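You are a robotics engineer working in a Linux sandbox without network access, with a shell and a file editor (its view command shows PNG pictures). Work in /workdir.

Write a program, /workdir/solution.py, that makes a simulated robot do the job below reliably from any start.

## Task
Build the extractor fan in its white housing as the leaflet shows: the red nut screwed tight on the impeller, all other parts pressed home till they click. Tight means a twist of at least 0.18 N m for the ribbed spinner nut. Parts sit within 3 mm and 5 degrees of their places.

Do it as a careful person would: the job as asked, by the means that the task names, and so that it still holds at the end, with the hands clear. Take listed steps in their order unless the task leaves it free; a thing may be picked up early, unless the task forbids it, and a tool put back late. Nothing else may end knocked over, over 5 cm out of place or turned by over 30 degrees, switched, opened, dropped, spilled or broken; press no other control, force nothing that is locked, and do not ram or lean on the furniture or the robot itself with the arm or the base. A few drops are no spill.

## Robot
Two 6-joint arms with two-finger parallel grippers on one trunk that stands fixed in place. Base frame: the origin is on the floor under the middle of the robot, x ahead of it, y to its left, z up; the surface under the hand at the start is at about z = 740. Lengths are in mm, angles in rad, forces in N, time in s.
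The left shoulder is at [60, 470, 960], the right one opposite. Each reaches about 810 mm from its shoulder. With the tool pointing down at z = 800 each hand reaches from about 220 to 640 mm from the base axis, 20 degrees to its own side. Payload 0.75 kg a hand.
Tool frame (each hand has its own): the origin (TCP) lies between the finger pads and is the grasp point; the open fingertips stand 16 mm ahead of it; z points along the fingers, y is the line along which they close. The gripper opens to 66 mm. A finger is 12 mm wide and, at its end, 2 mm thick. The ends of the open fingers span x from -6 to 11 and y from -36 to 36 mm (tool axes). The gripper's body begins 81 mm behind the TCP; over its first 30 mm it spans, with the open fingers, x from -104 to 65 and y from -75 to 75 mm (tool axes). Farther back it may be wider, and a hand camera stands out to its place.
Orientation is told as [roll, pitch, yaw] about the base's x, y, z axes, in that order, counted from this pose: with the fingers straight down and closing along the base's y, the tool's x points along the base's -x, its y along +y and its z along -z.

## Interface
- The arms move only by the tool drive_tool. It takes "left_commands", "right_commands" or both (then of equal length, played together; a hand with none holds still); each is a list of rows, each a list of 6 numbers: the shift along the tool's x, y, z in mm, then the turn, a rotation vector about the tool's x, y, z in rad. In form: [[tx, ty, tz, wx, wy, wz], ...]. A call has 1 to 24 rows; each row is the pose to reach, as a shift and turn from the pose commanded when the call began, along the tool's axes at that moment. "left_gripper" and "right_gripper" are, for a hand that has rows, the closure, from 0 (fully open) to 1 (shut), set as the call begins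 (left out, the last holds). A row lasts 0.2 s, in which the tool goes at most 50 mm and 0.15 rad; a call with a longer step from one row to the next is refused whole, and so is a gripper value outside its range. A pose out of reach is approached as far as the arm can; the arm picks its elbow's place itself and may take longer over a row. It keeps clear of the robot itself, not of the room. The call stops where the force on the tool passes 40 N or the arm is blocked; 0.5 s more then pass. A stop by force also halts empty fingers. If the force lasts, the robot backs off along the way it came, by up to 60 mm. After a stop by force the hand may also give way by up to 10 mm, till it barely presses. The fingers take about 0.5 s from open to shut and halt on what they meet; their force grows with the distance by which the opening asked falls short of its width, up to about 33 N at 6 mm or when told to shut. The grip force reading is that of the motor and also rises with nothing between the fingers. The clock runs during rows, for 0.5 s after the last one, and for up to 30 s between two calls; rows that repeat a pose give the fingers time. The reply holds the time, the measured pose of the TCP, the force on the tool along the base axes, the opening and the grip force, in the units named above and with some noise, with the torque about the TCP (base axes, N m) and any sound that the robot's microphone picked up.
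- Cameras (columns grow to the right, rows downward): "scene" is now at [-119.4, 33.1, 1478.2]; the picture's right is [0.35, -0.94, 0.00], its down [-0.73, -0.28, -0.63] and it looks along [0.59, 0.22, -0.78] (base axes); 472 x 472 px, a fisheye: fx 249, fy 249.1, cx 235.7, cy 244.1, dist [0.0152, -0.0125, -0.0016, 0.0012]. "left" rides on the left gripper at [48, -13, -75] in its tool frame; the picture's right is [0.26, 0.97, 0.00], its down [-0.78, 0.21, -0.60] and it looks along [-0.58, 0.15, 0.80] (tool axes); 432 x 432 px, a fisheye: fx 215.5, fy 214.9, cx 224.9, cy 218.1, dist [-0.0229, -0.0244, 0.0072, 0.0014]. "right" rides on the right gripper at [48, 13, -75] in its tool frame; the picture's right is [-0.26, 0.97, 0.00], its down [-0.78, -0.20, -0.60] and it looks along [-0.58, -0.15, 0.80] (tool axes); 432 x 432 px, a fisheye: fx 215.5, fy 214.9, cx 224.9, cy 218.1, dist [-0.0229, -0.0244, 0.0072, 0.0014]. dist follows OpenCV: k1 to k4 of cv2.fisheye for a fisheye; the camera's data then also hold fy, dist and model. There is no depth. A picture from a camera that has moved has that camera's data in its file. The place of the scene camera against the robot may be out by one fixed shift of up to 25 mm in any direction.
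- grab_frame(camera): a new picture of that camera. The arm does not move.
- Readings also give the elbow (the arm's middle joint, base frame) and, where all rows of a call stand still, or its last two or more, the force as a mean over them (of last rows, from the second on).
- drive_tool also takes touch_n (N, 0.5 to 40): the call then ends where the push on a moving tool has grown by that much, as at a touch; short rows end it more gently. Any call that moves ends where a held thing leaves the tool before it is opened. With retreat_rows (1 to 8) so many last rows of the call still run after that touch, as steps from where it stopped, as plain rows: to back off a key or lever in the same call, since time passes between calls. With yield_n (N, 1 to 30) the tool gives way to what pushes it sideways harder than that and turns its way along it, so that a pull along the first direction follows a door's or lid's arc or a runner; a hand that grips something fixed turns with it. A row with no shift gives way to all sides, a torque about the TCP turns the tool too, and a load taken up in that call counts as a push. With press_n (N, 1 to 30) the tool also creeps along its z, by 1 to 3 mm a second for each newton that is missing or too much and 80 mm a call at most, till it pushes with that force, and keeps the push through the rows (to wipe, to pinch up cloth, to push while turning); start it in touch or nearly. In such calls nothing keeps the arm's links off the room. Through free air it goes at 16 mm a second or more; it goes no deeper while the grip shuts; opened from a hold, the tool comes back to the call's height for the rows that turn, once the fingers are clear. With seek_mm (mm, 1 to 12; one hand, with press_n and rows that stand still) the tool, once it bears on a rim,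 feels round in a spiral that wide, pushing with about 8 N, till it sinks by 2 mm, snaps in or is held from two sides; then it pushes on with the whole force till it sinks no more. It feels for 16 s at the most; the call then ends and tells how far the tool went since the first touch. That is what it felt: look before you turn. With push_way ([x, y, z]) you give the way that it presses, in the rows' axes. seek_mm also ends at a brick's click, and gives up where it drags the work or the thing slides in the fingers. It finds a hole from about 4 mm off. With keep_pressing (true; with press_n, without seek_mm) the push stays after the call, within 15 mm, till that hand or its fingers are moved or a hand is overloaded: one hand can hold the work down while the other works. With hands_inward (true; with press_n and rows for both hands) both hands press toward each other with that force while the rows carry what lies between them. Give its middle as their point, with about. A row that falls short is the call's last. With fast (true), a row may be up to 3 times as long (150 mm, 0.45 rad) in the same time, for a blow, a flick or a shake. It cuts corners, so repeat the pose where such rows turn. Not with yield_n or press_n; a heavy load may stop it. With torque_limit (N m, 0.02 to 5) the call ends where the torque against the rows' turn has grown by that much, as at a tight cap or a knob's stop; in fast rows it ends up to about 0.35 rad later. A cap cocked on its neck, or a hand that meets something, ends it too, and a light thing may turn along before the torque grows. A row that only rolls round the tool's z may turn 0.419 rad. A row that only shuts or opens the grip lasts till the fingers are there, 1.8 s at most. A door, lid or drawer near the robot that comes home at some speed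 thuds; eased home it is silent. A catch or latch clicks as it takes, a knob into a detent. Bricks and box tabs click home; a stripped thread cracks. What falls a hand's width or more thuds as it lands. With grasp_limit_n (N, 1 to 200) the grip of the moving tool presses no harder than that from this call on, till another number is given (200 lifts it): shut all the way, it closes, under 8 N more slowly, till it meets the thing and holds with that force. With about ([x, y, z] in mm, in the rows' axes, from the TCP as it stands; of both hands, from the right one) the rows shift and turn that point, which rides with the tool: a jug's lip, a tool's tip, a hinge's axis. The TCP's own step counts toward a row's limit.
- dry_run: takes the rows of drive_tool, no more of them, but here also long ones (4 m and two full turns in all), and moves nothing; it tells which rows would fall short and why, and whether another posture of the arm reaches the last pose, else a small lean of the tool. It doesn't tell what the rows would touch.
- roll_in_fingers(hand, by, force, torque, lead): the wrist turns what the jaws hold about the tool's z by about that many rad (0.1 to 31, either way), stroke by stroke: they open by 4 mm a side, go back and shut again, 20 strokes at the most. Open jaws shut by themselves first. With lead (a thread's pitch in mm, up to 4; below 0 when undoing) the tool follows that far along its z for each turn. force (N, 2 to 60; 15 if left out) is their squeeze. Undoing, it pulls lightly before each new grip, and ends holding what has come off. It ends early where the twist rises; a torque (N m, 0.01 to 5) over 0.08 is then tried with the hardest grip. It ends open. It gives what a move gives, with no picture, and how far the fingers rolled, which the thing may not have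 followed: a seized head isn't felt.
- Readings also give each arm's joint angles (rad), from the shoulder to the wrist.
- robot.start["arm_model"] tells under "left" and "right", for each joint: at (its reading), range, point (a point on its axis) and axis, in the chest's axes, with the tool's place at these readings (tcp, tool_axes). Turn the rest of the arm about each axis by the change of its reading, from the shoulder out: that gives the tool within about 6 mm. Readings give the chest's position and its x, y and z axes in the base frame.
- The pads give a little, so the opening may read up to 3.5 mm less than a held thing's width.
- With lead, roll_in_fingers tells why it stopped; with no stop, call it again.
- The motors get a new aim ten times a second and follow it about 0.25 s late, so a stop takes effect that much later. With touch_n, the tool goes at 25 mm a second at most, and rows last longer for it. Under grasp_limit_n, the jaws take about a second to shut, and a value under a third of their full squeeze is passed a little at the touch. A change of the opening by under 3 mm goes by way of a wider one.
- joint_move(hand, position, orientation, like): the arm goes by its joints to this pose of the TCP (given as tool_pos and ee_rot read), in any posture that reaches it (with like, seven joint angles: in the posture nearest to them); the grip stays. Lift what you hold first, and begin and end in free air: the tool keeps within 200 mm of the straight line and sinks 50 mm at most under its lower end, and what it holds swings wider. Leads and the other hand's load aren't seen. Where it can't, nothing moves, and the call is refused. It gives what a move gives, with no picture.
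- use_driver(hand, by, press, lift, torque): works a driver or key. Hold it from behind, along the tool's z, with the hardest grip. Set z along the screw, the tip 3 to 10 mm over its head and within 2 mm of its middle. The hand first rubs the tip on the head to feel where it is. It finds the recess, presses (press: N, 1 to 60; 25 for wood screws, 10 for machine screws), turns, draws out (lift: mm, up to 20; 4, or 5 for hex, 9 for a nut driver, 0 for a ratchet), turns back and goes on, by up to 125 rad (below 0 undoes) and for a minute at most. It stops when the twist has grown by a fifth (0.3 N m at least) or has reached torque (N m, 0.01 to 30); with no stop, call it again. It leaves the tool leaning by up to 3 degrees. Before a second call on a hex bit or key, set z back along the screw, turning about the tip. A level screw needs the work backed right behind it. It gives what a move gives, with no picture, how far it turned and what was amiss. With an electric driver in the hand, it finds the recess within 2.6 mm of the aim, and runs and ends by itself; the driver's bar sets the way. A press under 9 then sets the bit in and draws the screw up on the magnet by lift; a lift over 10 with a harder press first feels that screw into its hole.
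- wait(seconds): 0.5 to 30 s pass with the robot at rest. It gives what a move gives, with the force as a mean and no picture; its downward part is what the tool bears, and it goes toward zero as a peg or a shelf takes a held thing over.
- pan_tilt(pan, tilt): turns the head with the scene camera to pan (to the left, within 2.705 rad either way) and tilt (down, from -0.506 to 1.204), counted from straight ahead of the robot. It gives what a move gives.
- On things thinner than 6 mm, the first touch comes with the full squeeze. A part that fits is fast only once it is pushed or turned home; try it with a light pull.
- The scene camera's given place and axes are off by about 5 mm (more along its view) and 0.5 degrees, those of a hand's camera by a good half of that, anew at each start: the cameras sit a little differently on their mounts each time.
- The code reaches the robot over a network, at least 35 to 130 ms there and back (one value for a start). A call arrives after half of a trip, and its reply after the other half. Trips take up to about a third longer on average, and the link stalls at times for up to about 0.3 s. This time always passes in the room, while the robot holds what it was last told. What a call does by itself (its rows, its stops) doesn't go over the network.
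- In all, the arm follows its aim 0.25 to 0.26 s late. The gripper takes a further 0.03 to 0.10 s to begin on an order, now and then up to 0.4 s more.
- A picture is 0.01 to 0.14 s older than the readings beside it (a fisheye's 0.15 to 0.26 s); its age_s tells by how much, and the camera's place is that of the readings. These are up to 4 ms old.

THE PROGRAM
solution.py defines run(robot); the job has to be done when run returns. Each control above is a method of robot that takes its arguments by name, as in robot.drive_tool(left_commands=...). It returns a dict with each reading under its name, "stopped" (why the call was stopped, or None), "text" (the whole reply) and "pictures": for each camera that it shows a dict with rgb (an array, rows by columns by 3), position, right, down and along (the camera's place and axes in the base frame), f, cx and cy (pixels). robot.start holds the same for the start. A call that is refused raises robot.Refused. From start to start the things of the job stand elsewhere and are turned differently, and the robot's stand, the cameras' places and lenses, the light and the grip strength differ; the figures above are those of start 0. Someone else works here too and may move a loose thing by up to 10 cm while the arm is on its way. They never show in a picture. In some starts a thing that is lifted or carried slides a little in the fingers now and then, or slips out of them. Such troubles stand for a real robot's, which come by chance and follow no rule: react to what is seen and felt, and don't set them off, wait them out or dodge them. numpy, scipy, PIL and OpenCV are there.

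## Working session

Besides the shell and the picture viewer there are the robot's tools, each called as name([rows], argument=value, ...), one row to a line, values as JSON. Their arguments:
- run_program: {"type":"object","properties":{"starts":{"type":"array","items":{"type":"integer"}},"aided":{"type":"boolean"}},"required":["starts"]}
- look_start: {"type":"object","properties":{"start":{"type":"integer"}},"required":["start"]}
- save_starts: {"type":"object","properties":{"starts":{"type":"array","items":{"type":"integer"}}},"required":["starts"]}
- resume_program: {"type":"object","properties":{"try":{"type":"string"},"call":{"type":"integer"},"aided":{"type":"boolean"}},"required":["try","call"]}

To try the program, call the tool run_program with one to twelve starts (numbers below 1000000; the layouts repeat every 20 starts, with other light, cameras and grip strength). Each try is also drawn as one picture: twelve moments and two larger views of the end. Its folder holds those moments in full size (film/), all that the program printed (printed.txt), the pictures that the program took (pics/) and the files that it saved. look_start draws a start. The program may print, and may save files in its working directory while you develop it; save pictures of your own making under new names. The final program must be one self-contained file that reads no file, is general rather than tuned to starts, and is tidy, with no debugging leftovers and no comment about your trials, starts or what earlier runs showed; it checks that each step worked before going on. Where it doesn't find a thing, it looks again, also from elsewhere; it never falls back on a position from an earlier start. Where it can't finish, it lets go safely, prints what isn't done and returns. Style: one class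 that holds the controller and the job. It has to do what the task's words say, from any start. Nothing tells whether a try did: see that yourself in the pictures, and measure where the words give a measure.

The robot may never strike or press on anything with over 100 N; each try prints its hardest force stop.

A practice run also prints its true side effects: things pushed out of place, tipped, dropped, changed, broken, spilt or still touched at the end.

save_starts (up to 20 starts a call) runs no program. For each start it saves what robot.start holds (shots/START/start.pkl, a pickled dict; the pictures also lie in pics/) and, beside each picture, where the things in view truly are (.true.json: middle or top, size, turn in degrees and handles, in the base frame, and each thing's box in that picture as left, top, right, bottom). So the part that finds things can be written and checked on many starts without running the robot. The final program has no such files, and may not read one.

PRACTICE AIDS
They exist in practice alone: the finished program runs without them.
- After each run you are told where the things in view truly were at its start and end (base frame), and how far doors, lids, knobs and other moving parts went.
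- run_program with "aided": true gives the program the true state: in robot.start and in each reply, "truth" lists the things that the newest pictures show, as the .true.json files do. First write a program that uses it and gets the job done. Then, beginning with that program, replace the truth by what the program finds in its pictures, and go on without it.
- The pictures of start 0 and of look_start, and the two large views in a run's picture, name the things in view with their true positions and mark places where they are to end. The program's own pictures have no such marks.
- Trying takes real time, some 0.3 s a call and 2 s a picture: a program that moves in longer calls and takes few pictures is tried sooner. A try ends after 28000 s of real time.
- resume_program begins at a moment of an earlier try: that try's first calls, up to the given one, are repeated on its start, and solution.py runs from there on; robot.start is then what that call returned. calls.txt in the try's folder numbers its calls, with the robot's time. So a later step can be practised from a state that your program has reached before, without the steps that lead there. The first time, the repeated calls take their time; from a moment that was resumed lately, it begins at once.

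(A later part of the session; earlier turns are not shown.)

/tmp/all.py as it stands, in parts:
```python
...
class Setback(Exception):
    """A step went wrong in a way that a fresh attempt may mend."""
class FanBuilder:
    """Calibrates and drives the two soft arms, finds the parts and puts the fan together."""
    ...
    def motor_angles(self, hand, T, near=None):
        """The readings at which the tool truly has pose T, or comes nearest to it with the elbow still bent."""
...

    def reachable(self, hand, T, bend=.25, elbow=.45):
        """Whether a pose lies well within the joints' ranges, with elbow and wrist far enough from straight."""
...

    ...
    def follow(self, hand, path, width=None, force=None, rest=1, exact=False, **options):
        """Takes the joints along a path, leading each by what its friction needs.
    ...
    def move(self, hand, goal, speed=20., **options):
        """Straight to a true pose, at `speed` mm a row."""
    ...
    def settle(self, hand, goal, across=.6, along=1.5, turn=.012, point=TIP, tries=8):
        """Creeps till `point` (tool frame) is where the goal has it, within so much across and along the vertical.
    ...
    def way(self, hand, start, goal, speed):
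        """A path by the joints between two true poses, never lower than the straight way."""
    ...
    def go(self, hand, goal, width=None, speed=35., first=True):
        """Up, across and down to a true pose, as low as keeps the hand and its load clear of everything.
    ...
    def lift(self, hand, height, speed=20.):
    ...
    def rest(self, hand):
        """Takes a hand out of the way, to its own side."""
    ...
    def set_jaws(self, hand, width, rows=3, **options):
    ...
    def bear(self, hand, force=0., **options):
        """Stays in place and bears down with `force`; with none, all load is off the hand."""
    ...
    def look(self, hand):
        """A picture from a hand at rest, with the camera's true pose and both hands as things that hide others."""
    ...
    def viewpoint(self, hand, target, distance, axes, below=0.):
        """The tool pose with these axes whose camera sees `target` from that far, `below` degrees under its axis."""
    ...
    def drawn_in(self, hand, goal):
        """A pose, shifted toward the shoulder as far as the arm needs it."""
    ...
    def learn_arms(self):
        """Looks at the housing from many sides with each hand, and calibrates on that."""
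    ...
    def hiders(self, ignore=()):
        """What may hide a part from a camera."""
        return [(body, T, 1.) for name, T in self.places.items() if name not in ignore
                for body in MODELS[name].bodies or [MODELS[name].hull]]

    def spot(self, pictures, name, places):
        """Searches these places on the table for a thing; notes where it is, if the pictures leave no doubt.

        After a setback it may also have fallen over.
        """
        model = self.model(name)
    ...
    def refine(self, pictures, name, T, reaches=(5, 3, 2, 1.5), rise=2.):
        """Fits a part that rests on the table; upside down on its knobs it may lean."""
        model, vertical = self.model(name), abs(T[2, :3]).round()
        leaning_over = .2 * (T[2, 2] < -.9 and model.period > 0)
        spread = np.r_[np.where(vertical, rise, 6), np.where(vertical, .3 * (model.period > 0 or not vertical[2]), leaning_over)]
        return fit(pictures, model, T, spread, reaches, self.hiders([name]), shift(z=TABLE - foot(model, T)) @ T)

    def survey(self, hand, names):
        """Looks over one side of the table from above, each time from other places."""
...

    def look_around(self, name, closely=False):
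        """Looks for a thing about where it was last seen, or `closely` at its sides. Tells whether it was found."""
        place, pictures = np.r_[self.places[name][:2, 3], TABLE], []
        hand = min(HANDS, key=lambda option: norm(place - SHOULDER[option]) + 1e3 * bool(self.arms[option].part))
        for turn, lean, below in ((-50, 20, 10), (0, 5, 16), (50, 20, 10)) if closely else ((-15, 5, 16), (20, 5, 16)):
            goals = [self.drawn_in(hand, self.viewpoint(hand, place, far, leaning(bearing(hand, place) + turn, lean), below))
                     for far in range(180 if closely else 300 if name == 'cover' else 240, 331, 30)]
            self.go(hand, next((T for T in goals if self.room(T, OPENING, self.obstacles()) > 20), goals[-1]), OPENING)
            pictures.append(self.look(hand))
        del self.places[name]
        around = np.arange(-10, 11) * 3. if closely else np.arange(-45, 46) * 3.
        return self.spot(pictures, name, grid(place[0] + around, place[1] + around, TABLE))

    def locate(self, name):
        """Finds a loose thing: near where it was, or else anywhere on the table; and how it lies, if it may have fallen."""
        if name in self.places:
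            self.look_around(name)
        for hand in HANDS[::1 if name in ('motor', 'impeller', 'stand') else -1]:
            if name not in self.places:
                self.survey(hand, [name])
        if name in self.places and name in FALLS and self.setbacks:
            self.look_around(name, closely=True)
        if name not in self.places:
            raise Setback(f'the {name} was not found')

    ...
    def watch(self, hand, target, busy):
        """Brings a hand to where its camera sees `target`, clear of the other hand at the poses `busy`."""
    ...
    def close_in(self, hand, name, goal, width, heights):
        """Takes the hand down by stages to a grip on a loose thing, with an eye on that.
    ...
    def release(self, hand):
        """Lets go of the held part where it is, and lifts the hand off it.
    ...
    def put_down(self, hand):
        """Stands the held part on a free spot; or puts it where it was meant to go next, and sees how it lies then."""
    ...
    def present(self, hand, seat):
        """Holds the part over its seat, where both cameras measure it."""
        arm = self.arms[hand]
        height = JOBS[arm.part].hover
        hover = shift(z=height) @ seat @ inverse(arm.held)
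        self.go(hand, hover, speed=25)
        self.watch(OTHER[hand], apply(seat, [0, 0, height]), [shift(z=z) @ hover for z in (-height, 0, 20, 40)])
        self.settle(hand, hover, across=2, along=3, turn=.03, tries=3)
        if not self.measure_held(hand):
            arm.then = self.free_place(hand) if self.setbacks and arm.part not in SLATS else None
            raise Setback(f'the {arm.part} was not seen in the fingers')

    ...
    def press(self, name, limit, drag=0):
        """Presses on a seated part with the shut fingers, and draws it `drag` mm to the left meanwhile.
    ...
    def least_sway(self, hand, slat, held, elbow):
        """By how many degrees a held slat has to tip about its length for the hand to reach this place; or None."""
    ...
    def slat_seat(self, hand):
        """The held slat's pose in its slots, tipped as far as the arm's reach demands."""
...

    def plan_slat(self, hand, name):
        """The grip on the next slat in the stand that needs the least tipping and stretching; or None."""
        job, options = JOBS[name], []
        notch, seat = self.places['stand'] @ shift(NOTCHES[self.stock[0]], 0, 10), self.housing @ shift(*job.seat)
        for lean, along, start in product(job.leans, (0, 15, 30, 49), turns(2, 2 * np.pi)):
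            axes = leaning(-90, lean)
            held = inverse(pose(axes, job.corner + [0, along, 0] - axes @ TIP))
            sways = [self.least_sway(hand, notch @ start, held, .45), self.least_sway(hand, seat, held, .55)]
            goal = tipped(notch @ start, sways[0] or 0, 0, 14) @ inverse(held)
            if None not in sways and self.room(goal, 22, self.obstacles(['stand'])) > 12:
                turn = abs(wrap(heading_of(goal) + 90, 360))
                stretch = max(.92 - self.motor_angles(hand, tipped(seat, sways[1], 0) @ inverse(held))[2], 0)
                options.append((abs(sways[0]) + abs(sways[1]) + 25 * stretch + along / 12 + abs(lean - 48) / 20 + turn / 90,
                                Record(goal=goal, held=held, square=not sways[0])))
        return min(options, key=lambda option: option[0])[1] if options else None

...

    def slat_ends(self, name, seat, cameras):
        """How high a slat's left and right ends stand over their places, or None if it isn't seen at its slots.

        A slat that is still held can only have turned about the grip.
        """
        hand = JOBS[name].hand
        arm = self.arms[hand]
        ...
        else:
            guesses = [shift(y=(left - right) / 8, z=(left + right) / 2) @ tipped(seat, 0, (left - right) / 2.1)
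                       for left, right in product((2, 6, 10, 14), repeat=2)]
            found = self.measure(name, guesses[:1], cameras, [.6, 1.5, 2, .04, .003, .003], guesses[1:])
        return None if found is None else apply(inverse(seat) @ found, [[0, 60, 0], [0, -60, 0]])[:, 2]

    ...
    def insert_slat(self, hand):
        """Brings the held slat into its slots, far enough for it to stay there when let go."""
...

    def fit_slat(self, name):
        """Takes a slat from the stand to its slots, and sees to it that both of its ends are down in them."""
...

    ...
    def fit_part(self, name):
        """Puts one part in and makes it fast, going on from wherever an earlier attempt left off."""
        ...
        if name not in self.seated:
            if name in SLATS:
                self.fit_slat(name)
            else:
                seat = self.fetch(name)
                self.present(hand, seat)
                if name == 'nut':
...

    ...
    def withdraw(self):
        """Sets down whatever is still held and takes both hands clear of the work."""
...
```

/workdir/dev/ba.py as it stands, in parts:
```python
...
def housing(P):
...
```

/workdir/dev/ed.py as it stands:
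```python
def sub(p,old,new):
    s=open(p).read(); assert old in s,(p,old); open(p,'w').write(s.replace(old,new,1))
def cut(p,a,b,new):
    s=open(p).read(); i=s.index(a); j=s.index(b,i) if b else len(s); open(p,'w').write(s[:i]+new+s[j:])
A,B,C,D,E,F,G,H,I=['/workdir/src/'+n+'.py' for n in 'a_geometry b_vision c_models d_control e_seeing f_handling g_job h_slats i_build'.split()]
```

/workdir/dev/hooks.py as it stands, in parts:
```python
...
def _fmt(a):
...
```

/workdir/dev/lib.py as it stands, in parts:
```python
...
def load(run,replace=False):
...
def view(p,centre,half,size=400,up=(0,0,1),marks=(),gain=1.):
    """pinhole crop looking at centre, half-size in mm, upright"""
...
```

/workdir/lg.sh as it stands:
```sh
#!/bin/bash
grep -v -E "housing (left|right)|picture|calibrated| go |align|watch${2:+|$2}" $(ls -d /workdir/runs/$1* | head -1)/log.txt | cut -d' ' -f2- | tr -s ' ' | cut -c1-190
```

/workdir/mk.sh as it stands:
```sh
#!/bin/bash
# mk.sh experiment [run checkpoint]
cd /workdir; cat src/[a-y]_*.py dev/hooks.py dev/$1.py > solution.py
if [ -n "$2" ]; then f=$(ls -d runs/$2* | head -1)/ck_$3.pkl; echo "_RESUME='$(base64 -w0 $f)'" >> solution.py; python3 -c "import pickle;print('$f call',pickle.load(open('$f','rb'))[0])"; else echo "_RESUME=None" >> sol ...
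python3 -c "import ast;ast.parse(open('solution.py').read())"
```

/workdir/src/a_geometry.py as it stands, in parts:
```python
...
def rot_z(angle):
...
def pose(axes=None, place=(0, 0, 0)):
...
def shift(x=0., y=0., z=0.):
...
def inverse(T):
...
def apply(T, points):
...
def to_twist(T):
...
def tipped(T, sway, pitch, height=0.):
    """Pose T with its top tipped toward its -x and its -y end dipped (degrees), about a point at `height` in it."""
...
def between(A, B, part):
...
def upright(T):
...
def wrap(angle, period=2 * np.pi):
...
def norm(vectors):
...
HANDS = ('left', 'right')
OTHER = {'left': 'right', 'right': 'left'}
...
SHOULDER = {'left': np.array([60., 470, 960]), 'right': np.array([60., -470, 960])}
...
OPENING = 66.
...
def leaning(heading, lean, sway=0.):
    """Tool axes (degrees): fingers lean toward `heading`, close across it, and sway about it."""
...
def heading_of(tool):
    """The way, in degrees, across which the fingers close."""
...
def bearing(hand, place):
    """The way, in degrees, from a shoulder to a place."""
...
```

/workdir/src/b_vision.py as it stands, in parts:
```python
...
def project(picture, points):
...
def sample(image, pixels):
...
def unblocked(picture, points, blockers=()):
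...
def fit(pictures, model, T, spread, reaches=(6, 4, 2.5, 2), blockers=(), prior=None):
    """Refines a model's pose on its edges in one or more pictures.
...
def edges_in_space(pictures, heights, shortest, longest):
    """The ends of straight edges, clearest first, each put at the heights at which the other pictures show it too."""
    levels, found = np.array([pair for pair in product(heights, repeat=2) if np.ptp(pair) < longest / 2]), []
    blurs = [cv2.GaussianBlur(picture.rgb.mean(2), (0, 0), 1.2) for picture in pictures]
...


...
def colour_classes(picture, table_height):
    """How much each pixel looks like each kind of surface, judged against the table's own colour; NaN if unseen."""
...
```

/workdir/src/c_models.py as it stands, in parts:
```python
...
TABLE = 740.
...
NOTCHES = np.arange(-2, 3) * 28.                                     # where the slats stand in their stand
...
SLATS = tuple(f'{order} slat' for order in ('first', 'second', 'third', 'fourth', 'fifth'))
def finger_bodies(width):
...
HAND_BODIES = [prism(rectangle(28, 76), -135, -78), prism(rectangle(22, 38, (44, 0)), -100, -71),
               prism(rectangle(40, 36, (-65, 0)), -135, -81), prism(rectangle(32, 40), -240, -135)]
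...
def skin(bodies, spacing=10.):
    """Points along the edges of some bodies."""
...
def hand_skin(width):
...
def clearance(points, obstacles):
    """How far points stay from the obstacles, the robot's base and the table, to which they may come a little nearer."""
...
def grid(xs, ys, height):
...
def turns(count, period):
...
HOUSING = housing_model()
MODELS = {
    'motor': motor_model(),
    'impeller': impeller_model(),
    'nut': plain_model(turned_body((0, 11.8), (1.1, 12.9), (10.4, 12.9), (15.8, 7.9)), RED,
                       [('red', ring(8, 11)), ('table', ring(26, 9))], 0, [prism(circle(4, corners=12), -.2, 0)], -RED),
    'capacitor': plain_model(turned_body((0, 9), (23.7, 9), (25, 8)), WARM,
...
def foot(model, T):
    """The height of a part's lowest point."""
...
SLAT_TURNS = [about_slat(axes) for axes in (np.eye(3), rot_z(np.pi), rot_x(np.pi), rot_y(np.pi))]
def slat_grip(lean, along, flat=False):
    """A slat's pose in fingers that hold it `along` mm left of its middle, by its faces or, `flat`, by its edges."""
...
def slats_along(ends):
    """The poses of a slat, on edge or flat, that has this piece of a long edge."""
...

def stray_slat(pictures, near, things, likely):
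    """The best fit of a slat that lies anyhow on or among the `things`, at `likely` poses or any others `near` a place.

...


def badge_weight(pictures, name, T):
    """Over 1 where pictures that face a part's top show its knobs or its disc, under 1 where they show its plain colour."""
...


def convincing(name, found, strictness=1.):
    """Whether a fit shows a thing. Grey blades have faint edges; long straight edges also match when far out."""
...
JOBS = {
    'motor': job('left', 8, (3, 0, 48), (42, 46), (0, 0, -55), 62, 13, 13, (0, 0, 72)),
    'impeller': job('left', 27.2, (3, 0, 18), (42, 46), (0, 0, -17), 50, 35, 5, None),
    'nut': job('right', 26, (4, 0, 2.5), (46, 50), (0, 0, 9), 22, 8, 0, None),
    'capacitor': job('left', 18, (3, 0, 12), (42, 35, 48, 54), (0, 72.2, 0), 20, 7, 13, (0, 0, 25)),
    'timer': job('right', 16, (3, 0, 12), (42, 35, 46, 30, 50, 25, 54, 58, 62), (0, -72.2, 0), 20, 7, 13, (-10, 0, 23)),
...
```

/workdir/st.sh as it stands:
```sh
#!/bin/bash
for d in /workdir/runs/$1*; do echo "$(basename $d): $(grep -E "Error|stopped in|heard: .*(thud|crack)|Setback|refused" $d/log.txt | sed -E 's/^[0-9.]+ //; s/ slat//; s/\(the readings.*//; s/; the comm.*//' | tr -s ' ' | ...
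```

```bash
cd /workdir/dev; cat > x.py <<'EOF'
from ed import *
cut(C,'def stray_slat(','def badge_weight','''def loose_in_slots(seat, heights):
    """Poses of a slat whose ends stand at these heights over their places in a pair of slots."""
    return [shift(y=(left - right) / 8, z=(left + right) / 2) @ tipped(seat, 0, (left - right) / 2.1)
            for left, right in product(heights, repeat=2)]


def fit_stray(pictures, T, hiders, reaches=(5, 3, 2, 1.5)):
    return fit(pictures, MODELS[SLATS[0]], T, np.array([4, 5, 4, .1, .03, .1]), reaches, hiders)


def stray_slat(pictures, near, things, likely):
    """The pose of a slat that lies anyhow on or among the `things`, a `likely` one or any `near` a place; or None.

    It has to be pale, to end where a slat ends, and to rest on something without sinking into it.
    """
    model, hiders = MODELS[SLATS[0]], [(body, T, 0.) for body, T in things]
    known = KDTree(np.concatenate([apply(T, skin([body], 3.)) for body, T in things]))
    edges = [ends for ends in edges_in_space(pictures, np.arange(TABLE - 2, TABLE + 150, 2.5), 35, 135)
             if norm((ends.mean(0) - near)[:2]) < 220 and np.mean(known.query(np.linspace(*ends, 9))[0] < 4) < .7]
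    best, best_score = None, 60
    for guess in likely + [T for ends in edges[:30] for T in slats_along(ends) if foot(model, T) > TABLE - 8]:
        found = fit_stray(pictures, guess, hiders)
        core, outside = (apply(found.pose, points) for points in (grid((0,), range(-55, 56, 11), 10), skin([model.hull])))
        if found.share > .45 and clearance(core, things) > -1 and clearance(outside, things) < 12:
            pale = np.concatenate([sample(picture.classes['grey'], project(picture, core)[None])[0]
                                   [unblocked(picture, core, hiders)] for picture in pictures])
            beyond = max(fit(pictures, model, found.pose @ shift(y=y), np.zeros(6), (1.5,), hiders).count
                         for y in (-50, 50))
            score = found.share * (found.count - beyond / 2) * np.nansum(pale) / max(np.isfinite(pale).sum(), 1)
            if score > best_score:
                best, best_score = found.pose, score
    return best


''')
sub(B,'np.ptp(pair) < longest / 2','np.ptp(pair) < .7 * longest')
sub(E,'''        return [(body, T, 1.) for name, T in self.places.items() if name not in ignore
                for body in MODELS[name].bodies or [MODELS[name].hull]]
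''','''        return [(body, T, 1.) for name, T in self.places.items() if name not in ignore
                for body in self.model(name).bodies or self.model(name).pieces]

    def pieces(self, ignore=()):
        """The obstacles, with the stand and the cover in their true, open shapes."""
        return [(HOUSING.hull, self.housing)] + [(body, T) for name, T in self.places.items() if name not in ignore
                                                 for body in getattr(self.model(name), 'pieces', [MODELS[name].hull])]
''')
sub(E,'''        """Fits a part that rests on the table; upside down on its knobs it may lean."""
''','''        """Fits a loose part. It rests on the table unless it is a slat; upside down on its knobs it may lean."""
        if name in SLATS:
            return fit_stray(pictures, T, [(body, at, 0.) for body, at in self.pieces([name])], reaches)
''')
cut(E,'    def look_around(','        del self.places[name]','''    def view(self, hand, place, nearest, turn, lean, below):
        """A picture of a place from `nearest` mm or as much more as the hand needs, `turn` degrees off the arm's way."""
        goals = [self.drawn_in(hand, self.viewpoint(hand, place, far, leaning(bearing(hand, place) + turn, lean), below))
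                 for far in range(nearest, 331, 30)]
        self.go(hand, next((T for T in goals if self.room(T, OPENING, self.obstacles()) > 20), goals[-1]), OPENING)
        return self.look(hand)

    def look_around(self, name, closely=False):
        """Looks for a thing about where it was last seen, or `closely` at its sides. Tells whether it was found."""
        place, nearest = np.r_[self.places[name][:2, 3], TABLE], 180 if closely else 300 if name == 'cover' else 240
        hand = min(HANDS, key=lambda option: norm(place - SHOULDER[option]) + 1e3 * bool(self.arms[option].part))
        views = ((-50, 20, 10), (0, 5, 16), (50, 20, 10)) if closely else ((-15, 5, 16), (20, 5, 16))
        pictures = [self.view(hand, place, nearest, *view) for view in views]
''')
sub(E,'''        if name in self.places:
            self.look_around(name)
''','''        if name in SLATS:
            return self.find_slat(name)
        if name in self.places:
            self.look_around(name)
''')
sub(F,"if self.setbacks and arm.part not in SLATS else None","if self.setbacks else None")
cut(H,'    def plan_slat(','    def slat_ends(','''    def slat_grips(self, name):
        """The grips with which a slat can be put in, each after its cost in tipping and stretching, cheapest first."""
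        job, grips = JOBS[name], []
        seat = self.housing @ shift(*job.seat)
        for lean, along in product(job.leans, (0, 15, 30, 49)):
            held = slat_grip(lean, along)
            sway = self.least_sway(job.hand, seat, held, .55)
            if sway is not None:
                stretch = max(.92 - self.motor_angles(job.hand, tipped(seat, sway, 0) @ inverse(held))[2], 0)
                grips.append((abs(sway) + 25 * stretch + along / 12 + abs(lean - 48) / 20, held))
        return sorted(grips, key=lambda grip: grip[0])

    def plan_slat(self, name):
        """The best grip on the next slat in the stand; or None."""
        hand, options = JOBS[name].hand, []
        notch = self.places['stand'] @ shift(NOTCHES[self.stock[0]], 0, 10)
        for (cost, held), start in product(self.slat_grips(name), turns(2, 2 * np.pi)):
            sway = self.least_sway(hand, notch @ start, held, .45)
            goal = tipped(notch @ start, sway or 0, 0, 14) @ inverse(held)
            if sway is not None and self.room(goal, 22, self.obstacles(['stand'])) > 12:
                options.append((cost + abs(sway) + abs(wrap(heading_of(goal) + 90, 360)) / 90,
                                Record(hand=hand, goal=goal, held=held, across=5, width=22, square=not sway, then=None)))
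        return min(options, key=lambda option: option[0])[1] if options else None

    def lift_slat(self, name, grip):
        """Shuts the fingers on a slat and raises it; if they are askew to it, only lightly till it is free to turn."""
        hand, arm = grip.hand, self.arms[grip.hand]
        self.bear(hand, rest=0)
        self.set_jaws(hand, 0 if grip.square else grip.across - 1.5, 4, grasp_limit_n=200)
        self.note('gripped', name, arm.width, to_twist(grip.held) * [1, 1, 1, 57, 57, 57], grip.square)
        self.places[name] = self.tool(hand) @ grip.held
        self.lift(hand, 30, 8)
        self.set_jaws(hand, 0, 2)
        if not -3 < arm.width - grip.across < 1:
            self.set_jaws(hand, grip.width + 10)
            self.lift(hand, 30)
            raise Setback(f'the {name} did not come along')
        del self.places[name]
        arm.part, arm.gripped, arm.held, arm.then = name, arm.width, grip.held, grip.then

    def draw_slat(self, name):
        """Draws the next slat out of the stand, or finds that anew."""
        grip = 'stand' in self.places and self.plan_slat(name)
        if not grip:
            self.locate('stand')
        elif self.close_in(grip.hand, 'stand', grip.goal, grip.width, (80, 30, 6, 0)) is not None:
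            self.stock = self.stock[1:]
            self.lift_slat(name, grip)

    def fetch_slat(self, name):
        """Gets a slat into the hand that puts it in: one that has got away, or else the next in the stand."""
        for _ in range(8):
            holder = next((hand for hand in HANDS if self.arms[hand].part), None)
            if holder == JOBS[name].hand and self.arms[holder].then is None:
                return
            if holder:
                self.hand_over(holder)
            elif name in self.places:
                self.retrieve_slat(name)
            elif self.stock:
                self.draw_slat(name)
            else:
                self.find_slat(name)
        raise Setback(f'the {name} could not be picked up')

''')
sub(H,'''            guesses = [shift(y=(left - right) / 8, z=(left + right) / 2) @ tipped(seat, 0, (left - right) / 2.1)
                       for left, right in product((2, 6, 10, 14), repeat=2)]
''','''            guesses = loose_in_slots(seat, (2, 6, 10, 14))
''')
cut(H,'    def fit_slat(',None,'''    def at_slots(self, name):
        """Whether a slat, as last seen, stands in or on its own slots."""
        if name not in self.places:
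            return False
        T = inverse(self.housing @ shift(*JOBS[name].seat)) @ self.places[name]
        return upright(T) and (abs(apply(T, [[0, 60, 0], [0, -60, 0]])) < [3, 69, 16]).all()

    def fit_slat(self, name):
        """Takes a slat to its slots, and sees to it that both of its ends are down in them."""
        job = JOBS[name]
        seat = self.housing @ shift(*job.seat)
        if name in self.places and not self.at_slots(name):
            self.find_slat(name)
        if self.at_slots(name):
            self.rest(job.hand)
            self.watch(OTHER[job.hand], seat[:3, 3], [])
        else:
            self.fetch_slat(name)
            self.insert_slat(job.hand)
            self.release(job.hand)
        ends = self.slat_ends(name, seat, HANDS)
        self.note('ends', ends)
        if ends is None:
            self.places[name] = pose(None, [*seat[:2, 3], TABLE])
            raise Setback(f'the {name} is not in its slots')
        self.places[name] = seat
        if ends.max() > job.rim - 3:
            self.press(name, 4., drag=9 * np.sign(ends[1] - ends[0]))
            raise Setback(f'the {name} caught on the rim of a slot')

    # ------------------------------------------------------------ a slat that has got away

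    def find_slat(self, name):
        """Looks for a slat where it dropped, then about the stand, the housing and between them."""
        last, stand = self.places.pop(name, self.housing), self.places.get('stand', shift(500, 300))
        likely = loose_in_slots(self.housing @ shift(*JOBS[name].seat), (2, 14))
        for hand, T in (('left', last), ('left', stand), ('right', self.housing), ('left', shift(400, 150)),
                        ('right', shift(400, -50)), ('left', shift(650, 200))):
            near = np.r_[T[:2, 3], TABLE + 40]
            pictures = [self.view(hand, near, 270, turn, lean, 23) for turn, lean in ((-60, 15), (0, -15), (60, 15))]
            for picture in pictures:
                picture.classes = colour_classes(picture, TABLE)
            if 'stand' in self.places:
                seen = self.refine(pictures, 'stand', self.places['stand'])
                self.places['stand'] = seen.pose if convincing('stand', seen) else self.places['stand']
            found = stray_slat(pictures, near, self.pieces(), likely)
            self.note('stray', hand, near, found, None if found is None else found[:3, 2])
            if found is not None:
                self.places[name] = found
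                return
        raise Setback(f'the {name} was not found')

    def plan_retrieval(self, name):
        """A grip on a stray slat: one to put it in with, or else one from which it can be handed over; or None."""
        job, place, things, options = JOBS[name], self.places[name], self.pieces(), []
        kinds = [(cost, job.hand, held, 5, None) for cost, held in self.slat_grips(name)]
        kinds += [(60 + 40 * (hand == job.hand) + abs(lean - 35) / 10 - along / 5, hand, slat_grip(lean, along, flat),
                   20 if flat else 5, place)
                  for hand, lean, along, flat in product(HANDS, (50, 40, 28, 15, 0), (48, 25, 0), (False, True))]
        for (cost, hand, held, across, then), turn, sway in product(kinds, SLAT_TURNS, (0, 8, -8, 18, -18)):
            goal = tipped(place @ turn, sway, 0, 10) @ inverse(held)
            if goal[2, 2] > -.35 or abs(goal[2, 1]) > .55 or not all(self.reachable(hand, shift(z=z) @ goal) for z in (0, 30)):
                continue
            for width in (across + 17, across + 9):
                points = hand_skin(width)
                tips = np.concatenate([apply(shift(z=z) @ goal, points[points[:, 2] > -15]) for z in (0, 12)])
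                room = min(clearance(tips, things), tips[:, 2].min() - TABLE,
                           clearance(apply(goal, points[points[:, 2] <= -15]), things) - 7)
                if room > -1:
                    options.append((cost + abs(sway) - 3 * min(room, 4) + across - width,
                                    Record(hand=hand, goal=goal, held=held, across=across, width=width, square=not sway,
                                           then=None if then is None else place @ turn)))
        return next((grip for _, grip in sorted(options, key=lambda option: option[0])
                     if grip.then is None or self.plan_handover(grip.hand, name, grip.held)), None)

    def retrieve_slat(self, name):
        """Picks up a stray slat; if the hands can't get at it yet, it is left to be the last."""
        grip = self.plan_retrieval(name)
        self.note('retrieval', grip and (grip.hand, grip.across, grip.width, grip.square, grip.then is None, _fmt(grip.goal)))
        if not grip and self.stock and SLATS[-1] not in self.places:
            self.places[SLATS[-1]] = self.places.pop(name)
        elif not grip:
            self.find_slat(name)
        else:
            goal = self.close_in(grip.hand, name, grip.goal, grip.width, (70, 30, 6, 0))
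            if goal is not None:
                if grip.across > 5:
                    self.move(grip.hand, shift(z=-2) @ goal, force=1.)
                self.lift_slat(name, grip)

    def plan_handover(self, giver, name, held):
        """A slat's pose in the air, and the grips of both hands on it there; or None."""
        taker, obstacles = OTHER[giver], self.obstacles([name])
        if taker == JOBS[name].hand:
            grips = [grip for _, grip in self.slat_grips(name)]
        else:
            grips = [slat_grip(lean, 48) @ SLAT_TURNS[1] for lean in (55, 45)]
        stances = sorted(product(range(-60, 61, 15), (0, 20, -20), (0, 20, -20)), key=lambda angles: norm(angles))
        slats = [tipped(pose(rot_z(np.radians(yaw)), [410, 0, 910]), roll, pitch) for roll, pitch, yaw in stances]
        offers = [(slat, held @ turn) for slat, turn in product(slats, SLAT_TURNS)
                  if (slat @ inverse(held @ turn))[2, 2] < -.3 and self.reachable(giver, slat @ inverse(held @ turn), .4)]
        for taken, (slat, given) in product(grips, offers):
            tool, goals = slat @ inverse(given), [slat @ shift(z=z) @ inverse(taken) for z in (0, 25, 50)]
            if all(self.reachable(taker, goal, .4) for goal in goals) and self.room(tool, 44, obstacles) > 20:
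                others = obstacles + [(body, tool) for body in finger_bodies(44) + HAND_BODIES]
                if all(self.room(goal, 32, others) > 14 for goal in goals):
                    return Record(slat=slat, given=given, taken=taken)

    def hand_over(self, giver):
        """Passes the held slat to the other hand, which sees where it is; or, failing that, puts it down."""
        taker, arm = OTHER[giver], self.arms[giver]
        name, other = arm.part, self.arms[taker]
        plan = self.plan_handover(giver, name, arm.held)
        if not plan:
            return self.put_down(giver)
        self.rest(taker)
        self.go(giver, plan.slat @ inverse(plan.given), speed=25)
        self.bear(giver)
        slat, pictures = self.tool(giver) @ plan.given, []
        self.go(taker, slat @ shift(z=50) @ inverse(plan.taken), 32, first=False)
        for height in (25, 0):
            pictures.append(self.look(taker))
            guesses = [tipped(shift(z=z) @ slat, 0, pitch) @ shift(y=y)
                       for z, pitch, y in product((0, -5, 5), (0, -7, 7), (0, -8, 8))]
            seen = max((fit_stray(pictures, guess, []) for guess in guesses), key=lambda found: found.count * found.share)
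            self.note('offered', seen.share, seen.count, to_twist(inverse(slat) @ seen.pose) * [1, 1, 1, 57, 57, 57])
            slat = seen.pose
            if not convincing(name, seen):
                break
            self.move(taker, slat @ shift(z=height) @ inverse(plan.taken), 10)
        if convincing(name, seen) and self.settle(taker, slat @ inverse(plan.taken), 1., 1., .02) < 3:
            self.bear(taker, rest=0)
            self.set_jaws(taker, 0, 4, grasp_limit_n=200)
        self.note('taken', other.width)
        if 2 < other.width < 6:
            arm.part, leaving = None, giver
            other.part, other.gripped, other.held, other.then = name, other.width, plan.taken, None
        else:
            leaving = taker
        self.set_jaws(leaving, 44 if leaving == giver else 32)
        self.move(leaving, self.tool(leaving) @ shift(z=-70))
        self.rest(leaving)
        if arm.part:
            self.put_down(giver)
''')
EOF
python3 x.py; cd ..; cat > dev/t85.py <<'EOF'
exec(open('/workdir/dev/lib.py').read())
import time
C=pickle.load(open('/tmp/c74.pkl','rb'))
FanBuilder.note=lambda *a:None
res={}
for f in ('/tmp/r0.pkl','/tmp/r1.pkl'):
    for k,E,R in pickle.load(open(f,'rb')): res[k]=max(R,key=lambda f:f.score) if R else None
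for k in range(len(C)):
    n,st,pics,T=C[k]; b=FanBuilder.__new__(FanBuilder); b.__dict__.update(st); p=pics[0]
    b.stock=p.stock; b.places=dict(p.places)
    for s in SLATS:
        if s not in b.seated: b.places.pop(s,None)
    name=SLATS[4-len(b.stock)]; b.places[name]=res[k].pose; t=time.time()
    g=b.plan_retrieval(name); P=res[k].pose
    out='%d %s at %s up %s slots %d: '%(k,name[:3],apply(P,[0,0,10]).round(),P[:3,2].round(1),b.at_slots(name))
    if g:
        out+='%s across %d w%d sq%d fit%d'%(g.hand,g.across,g.width,g.square,g.then is None)
        hand,held=g.hand,g.held
        while g.then is not None:
            h=b.plan_handover(hand,name,held)
            if not h: out+=' NOHO'; break
            out+=' -> %s'%np.degrees(to_twist(h.slat)[3:]).round(); hand,held=OTHER[hand],h.taken
            if hand=='left': break
    print(out,'%.1fs'%(time.time()-t))
EOF
python3 dev/t85.py
```

```text
0 sec at [725. -69. 823.] up [ 0.2 -0.4  0.9] slots 0:  0.3s
1 thi at [573.  -1. 852.] up [-1.  -0.1  0. ] slots 0: right across 20 w37 sq1 fit0 -> [-22.  11.  17.] 0.8s
2 fou at [621. 349. 760.] up [-1.   0.2  0. ] slots 0: left across 20 w37 sq1 fit0 -> [20. 15.  3.] -> [0. 0. 0.] 0.8s
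3 fif at [620. 349. 760.] up [-1.   0.2  0. ] slots 0: left across 20 w37 sq1 fit0 -> [20. 15.  3.] -> [0. 0. 0.] 0.8s
4 sec at [594. 386. 760.] up [-0.1 -0.1  1. ] slots 0: left across 5 w22 sq1 fit1 2.3s
5 thi at [587. 389. 758.] up [0. 0. 1.] slots 0: left across 5 w22 sq1 fit1 2.2s
6 fou at [564.   5. 849.] up [0. 0. 1.] slots 1: left across 5 w22 sq1 fit1 1.1s
7 fif at [669. 384. 759.] up [-1.   0.1  0. ] slots 0: left across 20 w37 sq0 fit0 -> [20. 15.  3.] -> [0. 0. 0.] 0.5s
8 fir at [592. 190. 744.] up [-1.  -0.2  0. ] slots 0: left across 20 w37 sq1 fit0 -> [20. 15.  3.] -> [0. 0. 0.] 0.9s
9 sec at [453. 347. 760.] up [-0. -0.  1.] slots 0: left across 5 w22 sq1 fit1 2.5s
10 thi at [452. 348. 760.] up [-0.  0.  1.] slots 0: left across 5 w22 sq1 fit1 2.4s
11 fou at [451. 347. 761.] up [0. 0. 1.] slots 0: left across 5 w22 sq1 fit1 2.5s
12 fif at [574. 180. 743.] up [1.  0.2 0. ] slots 0: left across 20 w37 sq1 fit0 -> [20. 15.  3.] -> [0. 0. 0.] 0.7s
13 sec at [599.   2. 857.] up [0.  0.1 1. ] slots 1: left across 5 w14 sq1 fit1 0.8s
14 thi at [538. 226. 746.] up [ 1.  -0.1 -0. ] slots 0: left across 20 w37 sq1 fit0 -> [ 0. 30.  0.] -> [0. 0. 0.] 1.3s
15 fou at [537. 228. 745.] up [ 1.  -0.1 -0. ] slots 0: left across 20 w37 sq1 fit0 -> [ 0. 30.  0.] -> [0. 0. 0.] 1.3s
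16 fif at [537. 228. 747.] up [ 1.  -0.1 -0. ] slots 0: left across 20 w37 sq1 fit0 -> [ 0. 30.  0.] -> [0. 0. 0.] 1.0s
17 fir at [615.  -4. 853.] up [0.  0.1 1. ] slots 1: left across 5 w22 sq0 fit1 0.4s
18 sec at [564. 229. 760.] up [-1.  -0.3  0. ] slots 0: left across 20 w37 sq1 fit0 -> [20. 15.  3.] -> [0. 0. 0.] 0.9s
19 thi at [579.  -5. 853.] up [0.  0.1 1. ] slots 1: left across 5 w22 sq1 fit1 0.9s
20 fou at [559.  -3. 848.] up [0. 0. 1.] slots 1: left across 5 w22 sq1 fit1 1.1s
21 fif at [537. 240. 752.] up [-0.9  0.5  0. ] slots 0: left across 20 w37 sq1 fit0 -> [20. 15.  3.] -> [0. 0. 0.] 1.0s
22 sec at [598.   2. 849.] up [-0. -0.  1.] slots 1: left across 5 w14 sq1 fit1 0.7s
23 thi at [631. 220. 743.] up [-0.9 -0.4  0. ] slots 0: left across 20 w37 sq1 fit0 -> [20. 15.  3.] -> [0. 0. 0.] 0.8s
24 fou at [524. 360. 758.] up [-0.  0.  1.] slots 0: left across 5 w22 sq1 fit1 2.2s
25 fif at [632. 220. 742.] up [-0.9 -0.4  0. ] slots 0: left across 20 w37 sq1 fit0 -> [20. 15.  3.] -> [0. 0. 0.] 0.6s
```

```bash
cd /workdir; cat > dev/e25.py <<'EOF'
def _drop(b,name,rng):
    hand='left'; arm=b.arms[hand]
    b.fetch_slat(name)
    hover=shift(z=26)@b.slat_seat(hand)@inverse(arm.held); start=b.tool(hand); top=hover[2,3]+25
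    a,c=shift(z=top-start[2,3])@start,shift(z=25)@hover
    u=rng.uniform(.1,1.)
    if u<.2: b.move(hand,between(start,a,u/.2))
    else:
        b.rest('right'); b.move(hand,a); w=b.way(hand,a,c,25.); b.follow(hand,w[:max(int(len(w)*min((u-.2)/.7,1)),1)])
        if u>.9: b.move(hand,between(c,hover,(u-.9)/.25))
    at=b.tool(hand)@arm.held; arm.part=None
    b.set_jaws(hand,8,2); b.set_jaws(hand,0,2)
    b.note('DROP',name,u,at,arm.width)
    b.places[name]=pose(None,[*at[:2,3],TABLE])
def _try(b,name,first=0):
    b.setbacks=first
    while True:
        try:
            b.fit_part(name); b.note('RESULT',name,b.catches); b.done.append(name); return
        except Setback as e:
            b.note('Setback',e); b.setbacks+=1
            if b.setbacks>4: raise
def experiment(b):
    if not _RESUME:
        b.learn_arms(); b.survey('right',('cover','nut','capacitor','timer','switch')); b.rest('right'); b.survey('left',('stand','impeller','motor'))
        for name in ('motor','impeller','cover'): _try(b,name)
        b.note('checkpoint','cover')
    rng=np.random.default_rng(int(abs(b.housing[0,3])*1000)%9973)
    for k,name in enumerate(SLATS):
        if name in b.done: continue
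        if name not in b.places:
            with suppress(Setback): _drop(b,name,rng)
            b.note('checkpoint','drop%d'%k)
        _try(b,name,1)
    b.withdraw()
EOF
./mk.sh e25
```

```text
(no output)
```

run_program(starts=[114,115,116,117], aided=true)

```text
start 114: the program ran to its end; ended at 1107 s after 794 calls; force stops 0; side effects: none; picture: runs/075_start114/film.png
truly, at the start (base frame, mm): fan impeller middle [662.0, 170.0, 753.0], turned -69.0 degrees; fan motor middle [475.0, 190.0, 776.0], turned -115.0 degrees; ribbed spinner nut middle [461.0, -403.0, 748.0], turned -112.0 degrees; capacitor middle [539.0, -419.0, 752.0], turned -112.0 degrees; timer module middle [744.0, -391.0, 752.0], turned -56.0 degrees; switch module middle [654.0, -404.0, 752.0], turned -104.0 degrees; fan cover middle [513.0, -213.0, 761.0], turned -109.0 degrees; grille slat middle [548.0, 389.0, 760.0], turned -87.0 degrees; grille slat middle [576.0, 390.0, 760.0], turned -87.0 degrees; grille slat middle [604.0, 391.0, 760.0], turned -87.0 degrees; grille slat middle [632.0, 393.0, 760.0], turned -87.0 degrees; grille slat middle [659.0, 394.0, 760.0], turned -87.0 degrees
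truly, at the end (base frame, mm):

start 115: the program ran to its end; ended at 1965 s after 1115 calls; force stops 0; side effects: none; picture: runs/075_start115/film.png
truly, at the start (base frame, mm): fan impeller middle [610.0, 172.0, 753.0], turned -98.0 degrees; fan motor middle [371.0, 69.0, 776.0], turned -76.0 degrees; capacitor middle [433.0, -293.0, 752.0], turned -129.0 degrees; timer module middle [552.0, -428.0, 752.0], turned -80.0 degrees; switch module middle [646.0, -434.0, 752.0], turned -83.0 degrees; fan cover middle [560.0, -236.0, 761.0], turned -93.0 degrees; grille slat middle [438.0, 313.0, 760.0], turned -70.0 degrees; grille slat middle [464.0, 322.0, 760.0], turned -70.0 degrees; grille slat middle [491.0, 332.0, 760.0], turned -70.0 degrees; grille slat middle [517.0, 341.0, 760.0], turned -70.0 degrees; grille slat middle [543.0, 351.0, 760.0], turned -70.0 degrees; slat stand middle [491.0, 332.0, 748.0], turned -70.0 degrees
truly, at the end (base frame, mm): fan impeller middle [581.0, 0.0, 801.0], turned -161.0 degrees; ribbed spinner nut middle [606.0, -375.0, 748.0], turned -118.0 degrees; capacitor middle [433.0, -293.0, 752.0], turned -129.0 degrees; timer module middle [552.0, -428.0, 752.0], turned -80.0 degrees; fan cover middle [580.0, 0.0, 827.0], turned -90.0 degrees; grille slat middle [618.0, 0.0, 846.0], turned -90.0 degrees; grille slat middle [599.0, 0.0, 846.0], turned -90.0 degrees; grille slat middle [580.0, 0.0, 846.0], turned -90.0 degrees; grille slat middle [561.0, 0.0, 846.0], turned -90.0 degrees; grille slat middle [542.0, 0.0, 846.0], turned -90.0 degrees; slat stand middle [489.0, 332.0, 748.0], turned -72.0 degrees

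start 116: the program ran to its end; ended at 1248 s after 815 calls; force stops 0; side effects: none; picture: runs/075_start116/film.png
truly, at the start (base frame, mm): fan impeller middle [549.0, 174.0, 753.0], turned -85.0 degrees; fan motor middle [407.0, 135.0, 776.0], turned -89.0 degrees; ribbed spinner nut middle [418.0, -344.0, 748.0], turned -65.0 degrees; capacitor middle [538.0, -405.0, 752.0], turned -96.0 degrees; timer module middle [590.0, -439.0, 752.0], turned -75.0 degrees; switch module middle [714.0, -298.0, 752.0], turned -85.0 degrees; fan cover middle [569.0, -244.0, 761.0], turned -79.0 degrees; grille slat middle [442.0, 305.0, 760.0], turned -69.0 degrees; grille slat middle [468.0, 315.0, 760.0], turned -69.0 degrees; grille slat middle [494.0, 326.0, 760.0], turned -69.0 degrees; grille slat middle [520.0, 336.0, 760.0], turned -69.0 degrees; grille slat middle [546.0, 346.0, 760.0], turned -69.0 degrees; slat stand middle [494.0, 326.0, 748.0], turned -69.0 degrees
truly, at the end (base frame, mm):

start 117: the program ran to its end; ended at 2265 s after 1147 calls; force stops 0; side effects: none; picture: runs/075_start117/film.png
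truly, at the start (base frame, mm): fan impeller middle [642.0, 200.0, 753.0], turned -86.0 degrees; fan motor middle [475.0, 155.0, 776.0], turned -70.0 degrees; ribbed spinner nut middle [381.0, -398.0, 748.0], turned -59.0 degrees; timer module middle [644.0, -399.0, 752.0], turned -119.0 degrees; switch module middle [768.0, -288.0, 752.0], turned -94.0 degrees; fan cover middle [522.0, -216.0, 761.0], turned -82.0 degrees; grille slat middle [446.0, 374.0, 760.0], turned -78.0 degrees; grille slat middle [473.0, 380.0, 760.0], turned -78.0 degrees; grille slat middle [500.0, 386.0, 760.0], turned -78.0 degrees; grille slat middle [528.0, 392.0, 760.0], turned -78.0 degrees; grille slat middle [555.0, 397.0, 760.0], turned -78.0 degrees; slat stand middle [500.0, 386.0, 748.0], turned -78.0 degrees
truly, at the end (base frame, mm): fan impeller middle [580.0, 2.0, 801.0], turned -96.0 degrees; fan motor middle [580.0, 0.0, 786.0], turned -54.0 degrees; ribbed spinner nut middle [381.0, -398.0, 748.0], turned -59.0 degrees; timer module middle [644.0, -399.0, 752.0], turned -119.0 degrees; fan cover middle [580.0, 0.0, 827.0], turned -90.0 degrees; grille slat middle [612.0, 4.0, 824.0], turned -120.0 degrees; grille slat middle [617.0, 0.0, 846.0], turned -90.0 degrees; grille slat middle [622.0, 126.0, 801.0], turned -83.0 degrees; grille slat middle [599.0, 0.0, 846.0], turned -90.0 degrees; grille slat middle [580.0, 0.0, 846.0], turned -90.0 degrees; slat stand middle [496.0, 385.0, 748.0], turned -78.0 degrees; leaflet middle [868.0, 130.0, 873.0], turned -81.0 degrees
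ine 1990, in find_slat
    raise Setback(f'the {name} was not found')
<run_path>.Setback: the fourth slat was not found
```

```bash
cd /workdir; ./st.sh 075; for s in 114 116; do echo == $s; ./lg.sh 075_start$s "settled|lower|sweep|near|measure" | sed -n '/checkpoint cover$/,$p' | tail -42; done
```

```text
075_start114:  c255 !! heard: thud; c342 !! heard: thud; c482 !! stopped in row 2 (left hand): the held thing left the tool; c567 !! heard: thud; c709 !! heard: thud; | c122 c186 c236 c326 c420 c549 c691 c793  | D: 
075_start115:  c151 !! stopped in row 11 (left hand): the held thing left the tool;c151 Setback the impeller slipped out of the fingers; c273 !! heard: thud; c573 !! heard: thud; c702 !! heard: thud;c853 Setback the fifth was not found; | c124 c212 c254 c465 c555 c684 c776 c1114  | D: 
075_start116:  c240 !! heard: thud; c335 !! heard: thud; c429 !! heard: thud; c583 !! heard: thud; | c122 c186 c221 c317 c411 c563 c702 c814  | D: 
075_start117: c350 Setback the first was not found;c488 Setback the first did not go into its slots;c672 Setback the second was not found;c973 Setback the fourth was not found;c1031 Setback the fourth was not found;c1089 Setback the fourth was not found;c1147 Setback the fourth was not found;run:2194 experiment:2235 _try:2220 fit_part:2092 fit_slat:1957 fetch_slat:1873 find_slat:1990 Error Setback('the fourth was not found'); | c122 c170 c209 c594 c761 c856  | D: 
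== 114
c569 checkpoint drop3
 truth slat 632 253 742 y-86 t90; slat 662 393 760 y-89 t0; slat stand 607 392 748 y-89 t0
c578 stray left [645.72 249.83 780. ] T[649.2 249.7 744. 1.6 -88.2 2.9] [-1. -0.05 0.03]
c578 retrieval ('left', 20, 37, True, False, 'T[638.6 272.8 761.4 108.2 114.7 -29.7]')
c591 gripped fourth slat 18.90 [-12.54 -10. 26.35 -79.89 -48. -48. ] True
 truth slat 406 3 917 y-91 t156
c600 offered 0.78 100 [-0.78 -2.66 0.78 -1.94 -1.41 -2.01]
 truth slat 405 3 917 y-91 t156
c603 offered 0.75 173 [ 0.16 2.34 -3.22 -1.05 -0.76 -0.06]
c607 taken 3.80
 truth slat 405 6 924 y-89 t177
c615 offered 0.50 67 [ 0.92 -0.17 -1.67 5.45 0.92 0.89]
c618 offered 0.55 152 [-1.07 3.7 5.84 -2.25 -0.7 -0.58]
c621 taken 3.80
 truth slat 562 0 872 y-90 t180
c642 dipped [0.45 3.22 9.4 ]
 truth slat 561 0 848 y-90 t178
c648 ends [4.86 2.11] [-0.04 0.62 1.71] 51.02
 c650 !! heard: pop
 truth slat 561 0 847 y-90 t180
c655 ends [3.34 3.52]
c656 checkpoint fourthin
 c663 !! heard: snap
 c686 !! heard: snap
c691 RESULT fourth slat 6
 truth slat 561 0 846 y-90 t180
c703 gripped fifth slat 3.80 [ 6.77 -0. 33.24 -99.66 -99.66 42.31] False
 c709 !! heard: thud
c710 DROP fifth slat 0.30 T[672.2 366.4 888.5 0.1 -9.3 0.9] 0.00
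c711 checkpoint drop4
 truth slat 668 369 760 y-93 t0; slat stand 609 393 748 y-88 t0
c720 stray left [672.21 366.37 780. ] T[675.4 365.7 750.6 0.3 -0.6 -3.2] [-0.01 -0. 1. ]
c720 retrieval ('left', 5, 22, False, True, 'T[674.2 394.7 779. 112.6 102.3 -21.5]')
c733 gripped fifth slat 4.20 [ -10.98 -0. 39.16 -109.83 -109.83 29.43] False
 truth slat 542 -1 866 y-90 t6; slat stand 616 397 748 y-93 t0
c753 dipped [0.48 2.29 7.68]
 truth slat 542 1 847 y-90 t6
c761 ends [0.16 4.52] [0.73 0.92 0.82] 42.80
c768 ends [3.37 4.76]
c769 checkpoint fifthin
 c776 !! heard: snap
c793 RESULT fifth slat 7
== 116
c608 gripped fourth slat 19.10 [-12.54 -10. 26.35 -79.89 -48. -48. ] True
 truth slat 411 1 918 y-89 t156
c617 offered 0.71 74 [-2.34 -2.93 2.46 -0.89 -1.49 0.54]
c620 offered 0.72 159 [ 1.75 0.98 -9.5 -7.24 0.39 -1.43]
c624 taken 4.00
 truth slat 413 3 927 y-89 t172
c632 offered 0.60 67 [ 0.82 -6.92 4.78 8.26 0.3 0.05]
c635 offered 0.71 189 [-1.09 9.52 4.39 0.73 -0.52 0.34]
c639 taken 4.00
 truth slat 560 -1 870 y-91 t179
c660 dipped [ 0.6 3.08 10.01]
 c666 !! heard: snap
 c667 !! heard: pop
 truth slat 560 1 846 y-90 t180
c669 ends [0.64 1.05] [ 0.41 -0.53 1.07] 54.47
 c671 !! heard: pop, snap
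 truth cover 580 1 827 y-90 t0; slat 561 1 846 y-90 t180; slat 580 1 846 y-90 t0; slat 599 1 846 y-90 t0; slat 618 1 846 y-90 t0
c676 ends [1.16 1.68]
c677 checkpoint fourthin
 c701 !! heard: snap
c702 RESULT fourth slat 6
 truth slat 561 0 846 y-90 t180
c716 gripped fifth slat 4.00 [ 18.48 -0. 20.8 -91.63 -91.63 50.79] True
c724 DROP fifth slat 0.40 T[570.2 275.4 884.6 0.5 -0.3 15. ] 0.00
c725 checkpoint drop4
 truth slat 571 281 758 y-73 t7; slat stand 496 326 748 y-69 t0
c734 stray left [570.19 275.37 780. ] T[ 571.9 275.5 745.5 1.5 8.9 -163.9] [-0. -0.11 0.99]
c734 retrieval ('left', 5, 22, True, True, 'T[557.3 323.4 778.8 87.7 114.4 -29.8]')
c747 gripped fifth slat 4.00 [-16.84 -0. 57.69 -99.66 -99.66 42.31] True
 truth slat 543 -2 871 y-90 t1; slat stand 495 326 748 y-70 t0
 truth slat 543 -2 872 y-90 t1
c771 dipped [ 0.01 2.66 11.64]
 c777 !! heard: snap
 c778 !! heard: pop
 truth slat 542 0 846 y-90 t0
c779 ends [2.59 3.19] [-1.61 0.49 -0.16] 54.25
 c780 !! heard: snap
c786 ends [2.52 3.19]
c787 checkpoint fifthin
 c798 !! heard: pop
 c808 !! heard: snap
c814 RESULT fifth slat 7
```

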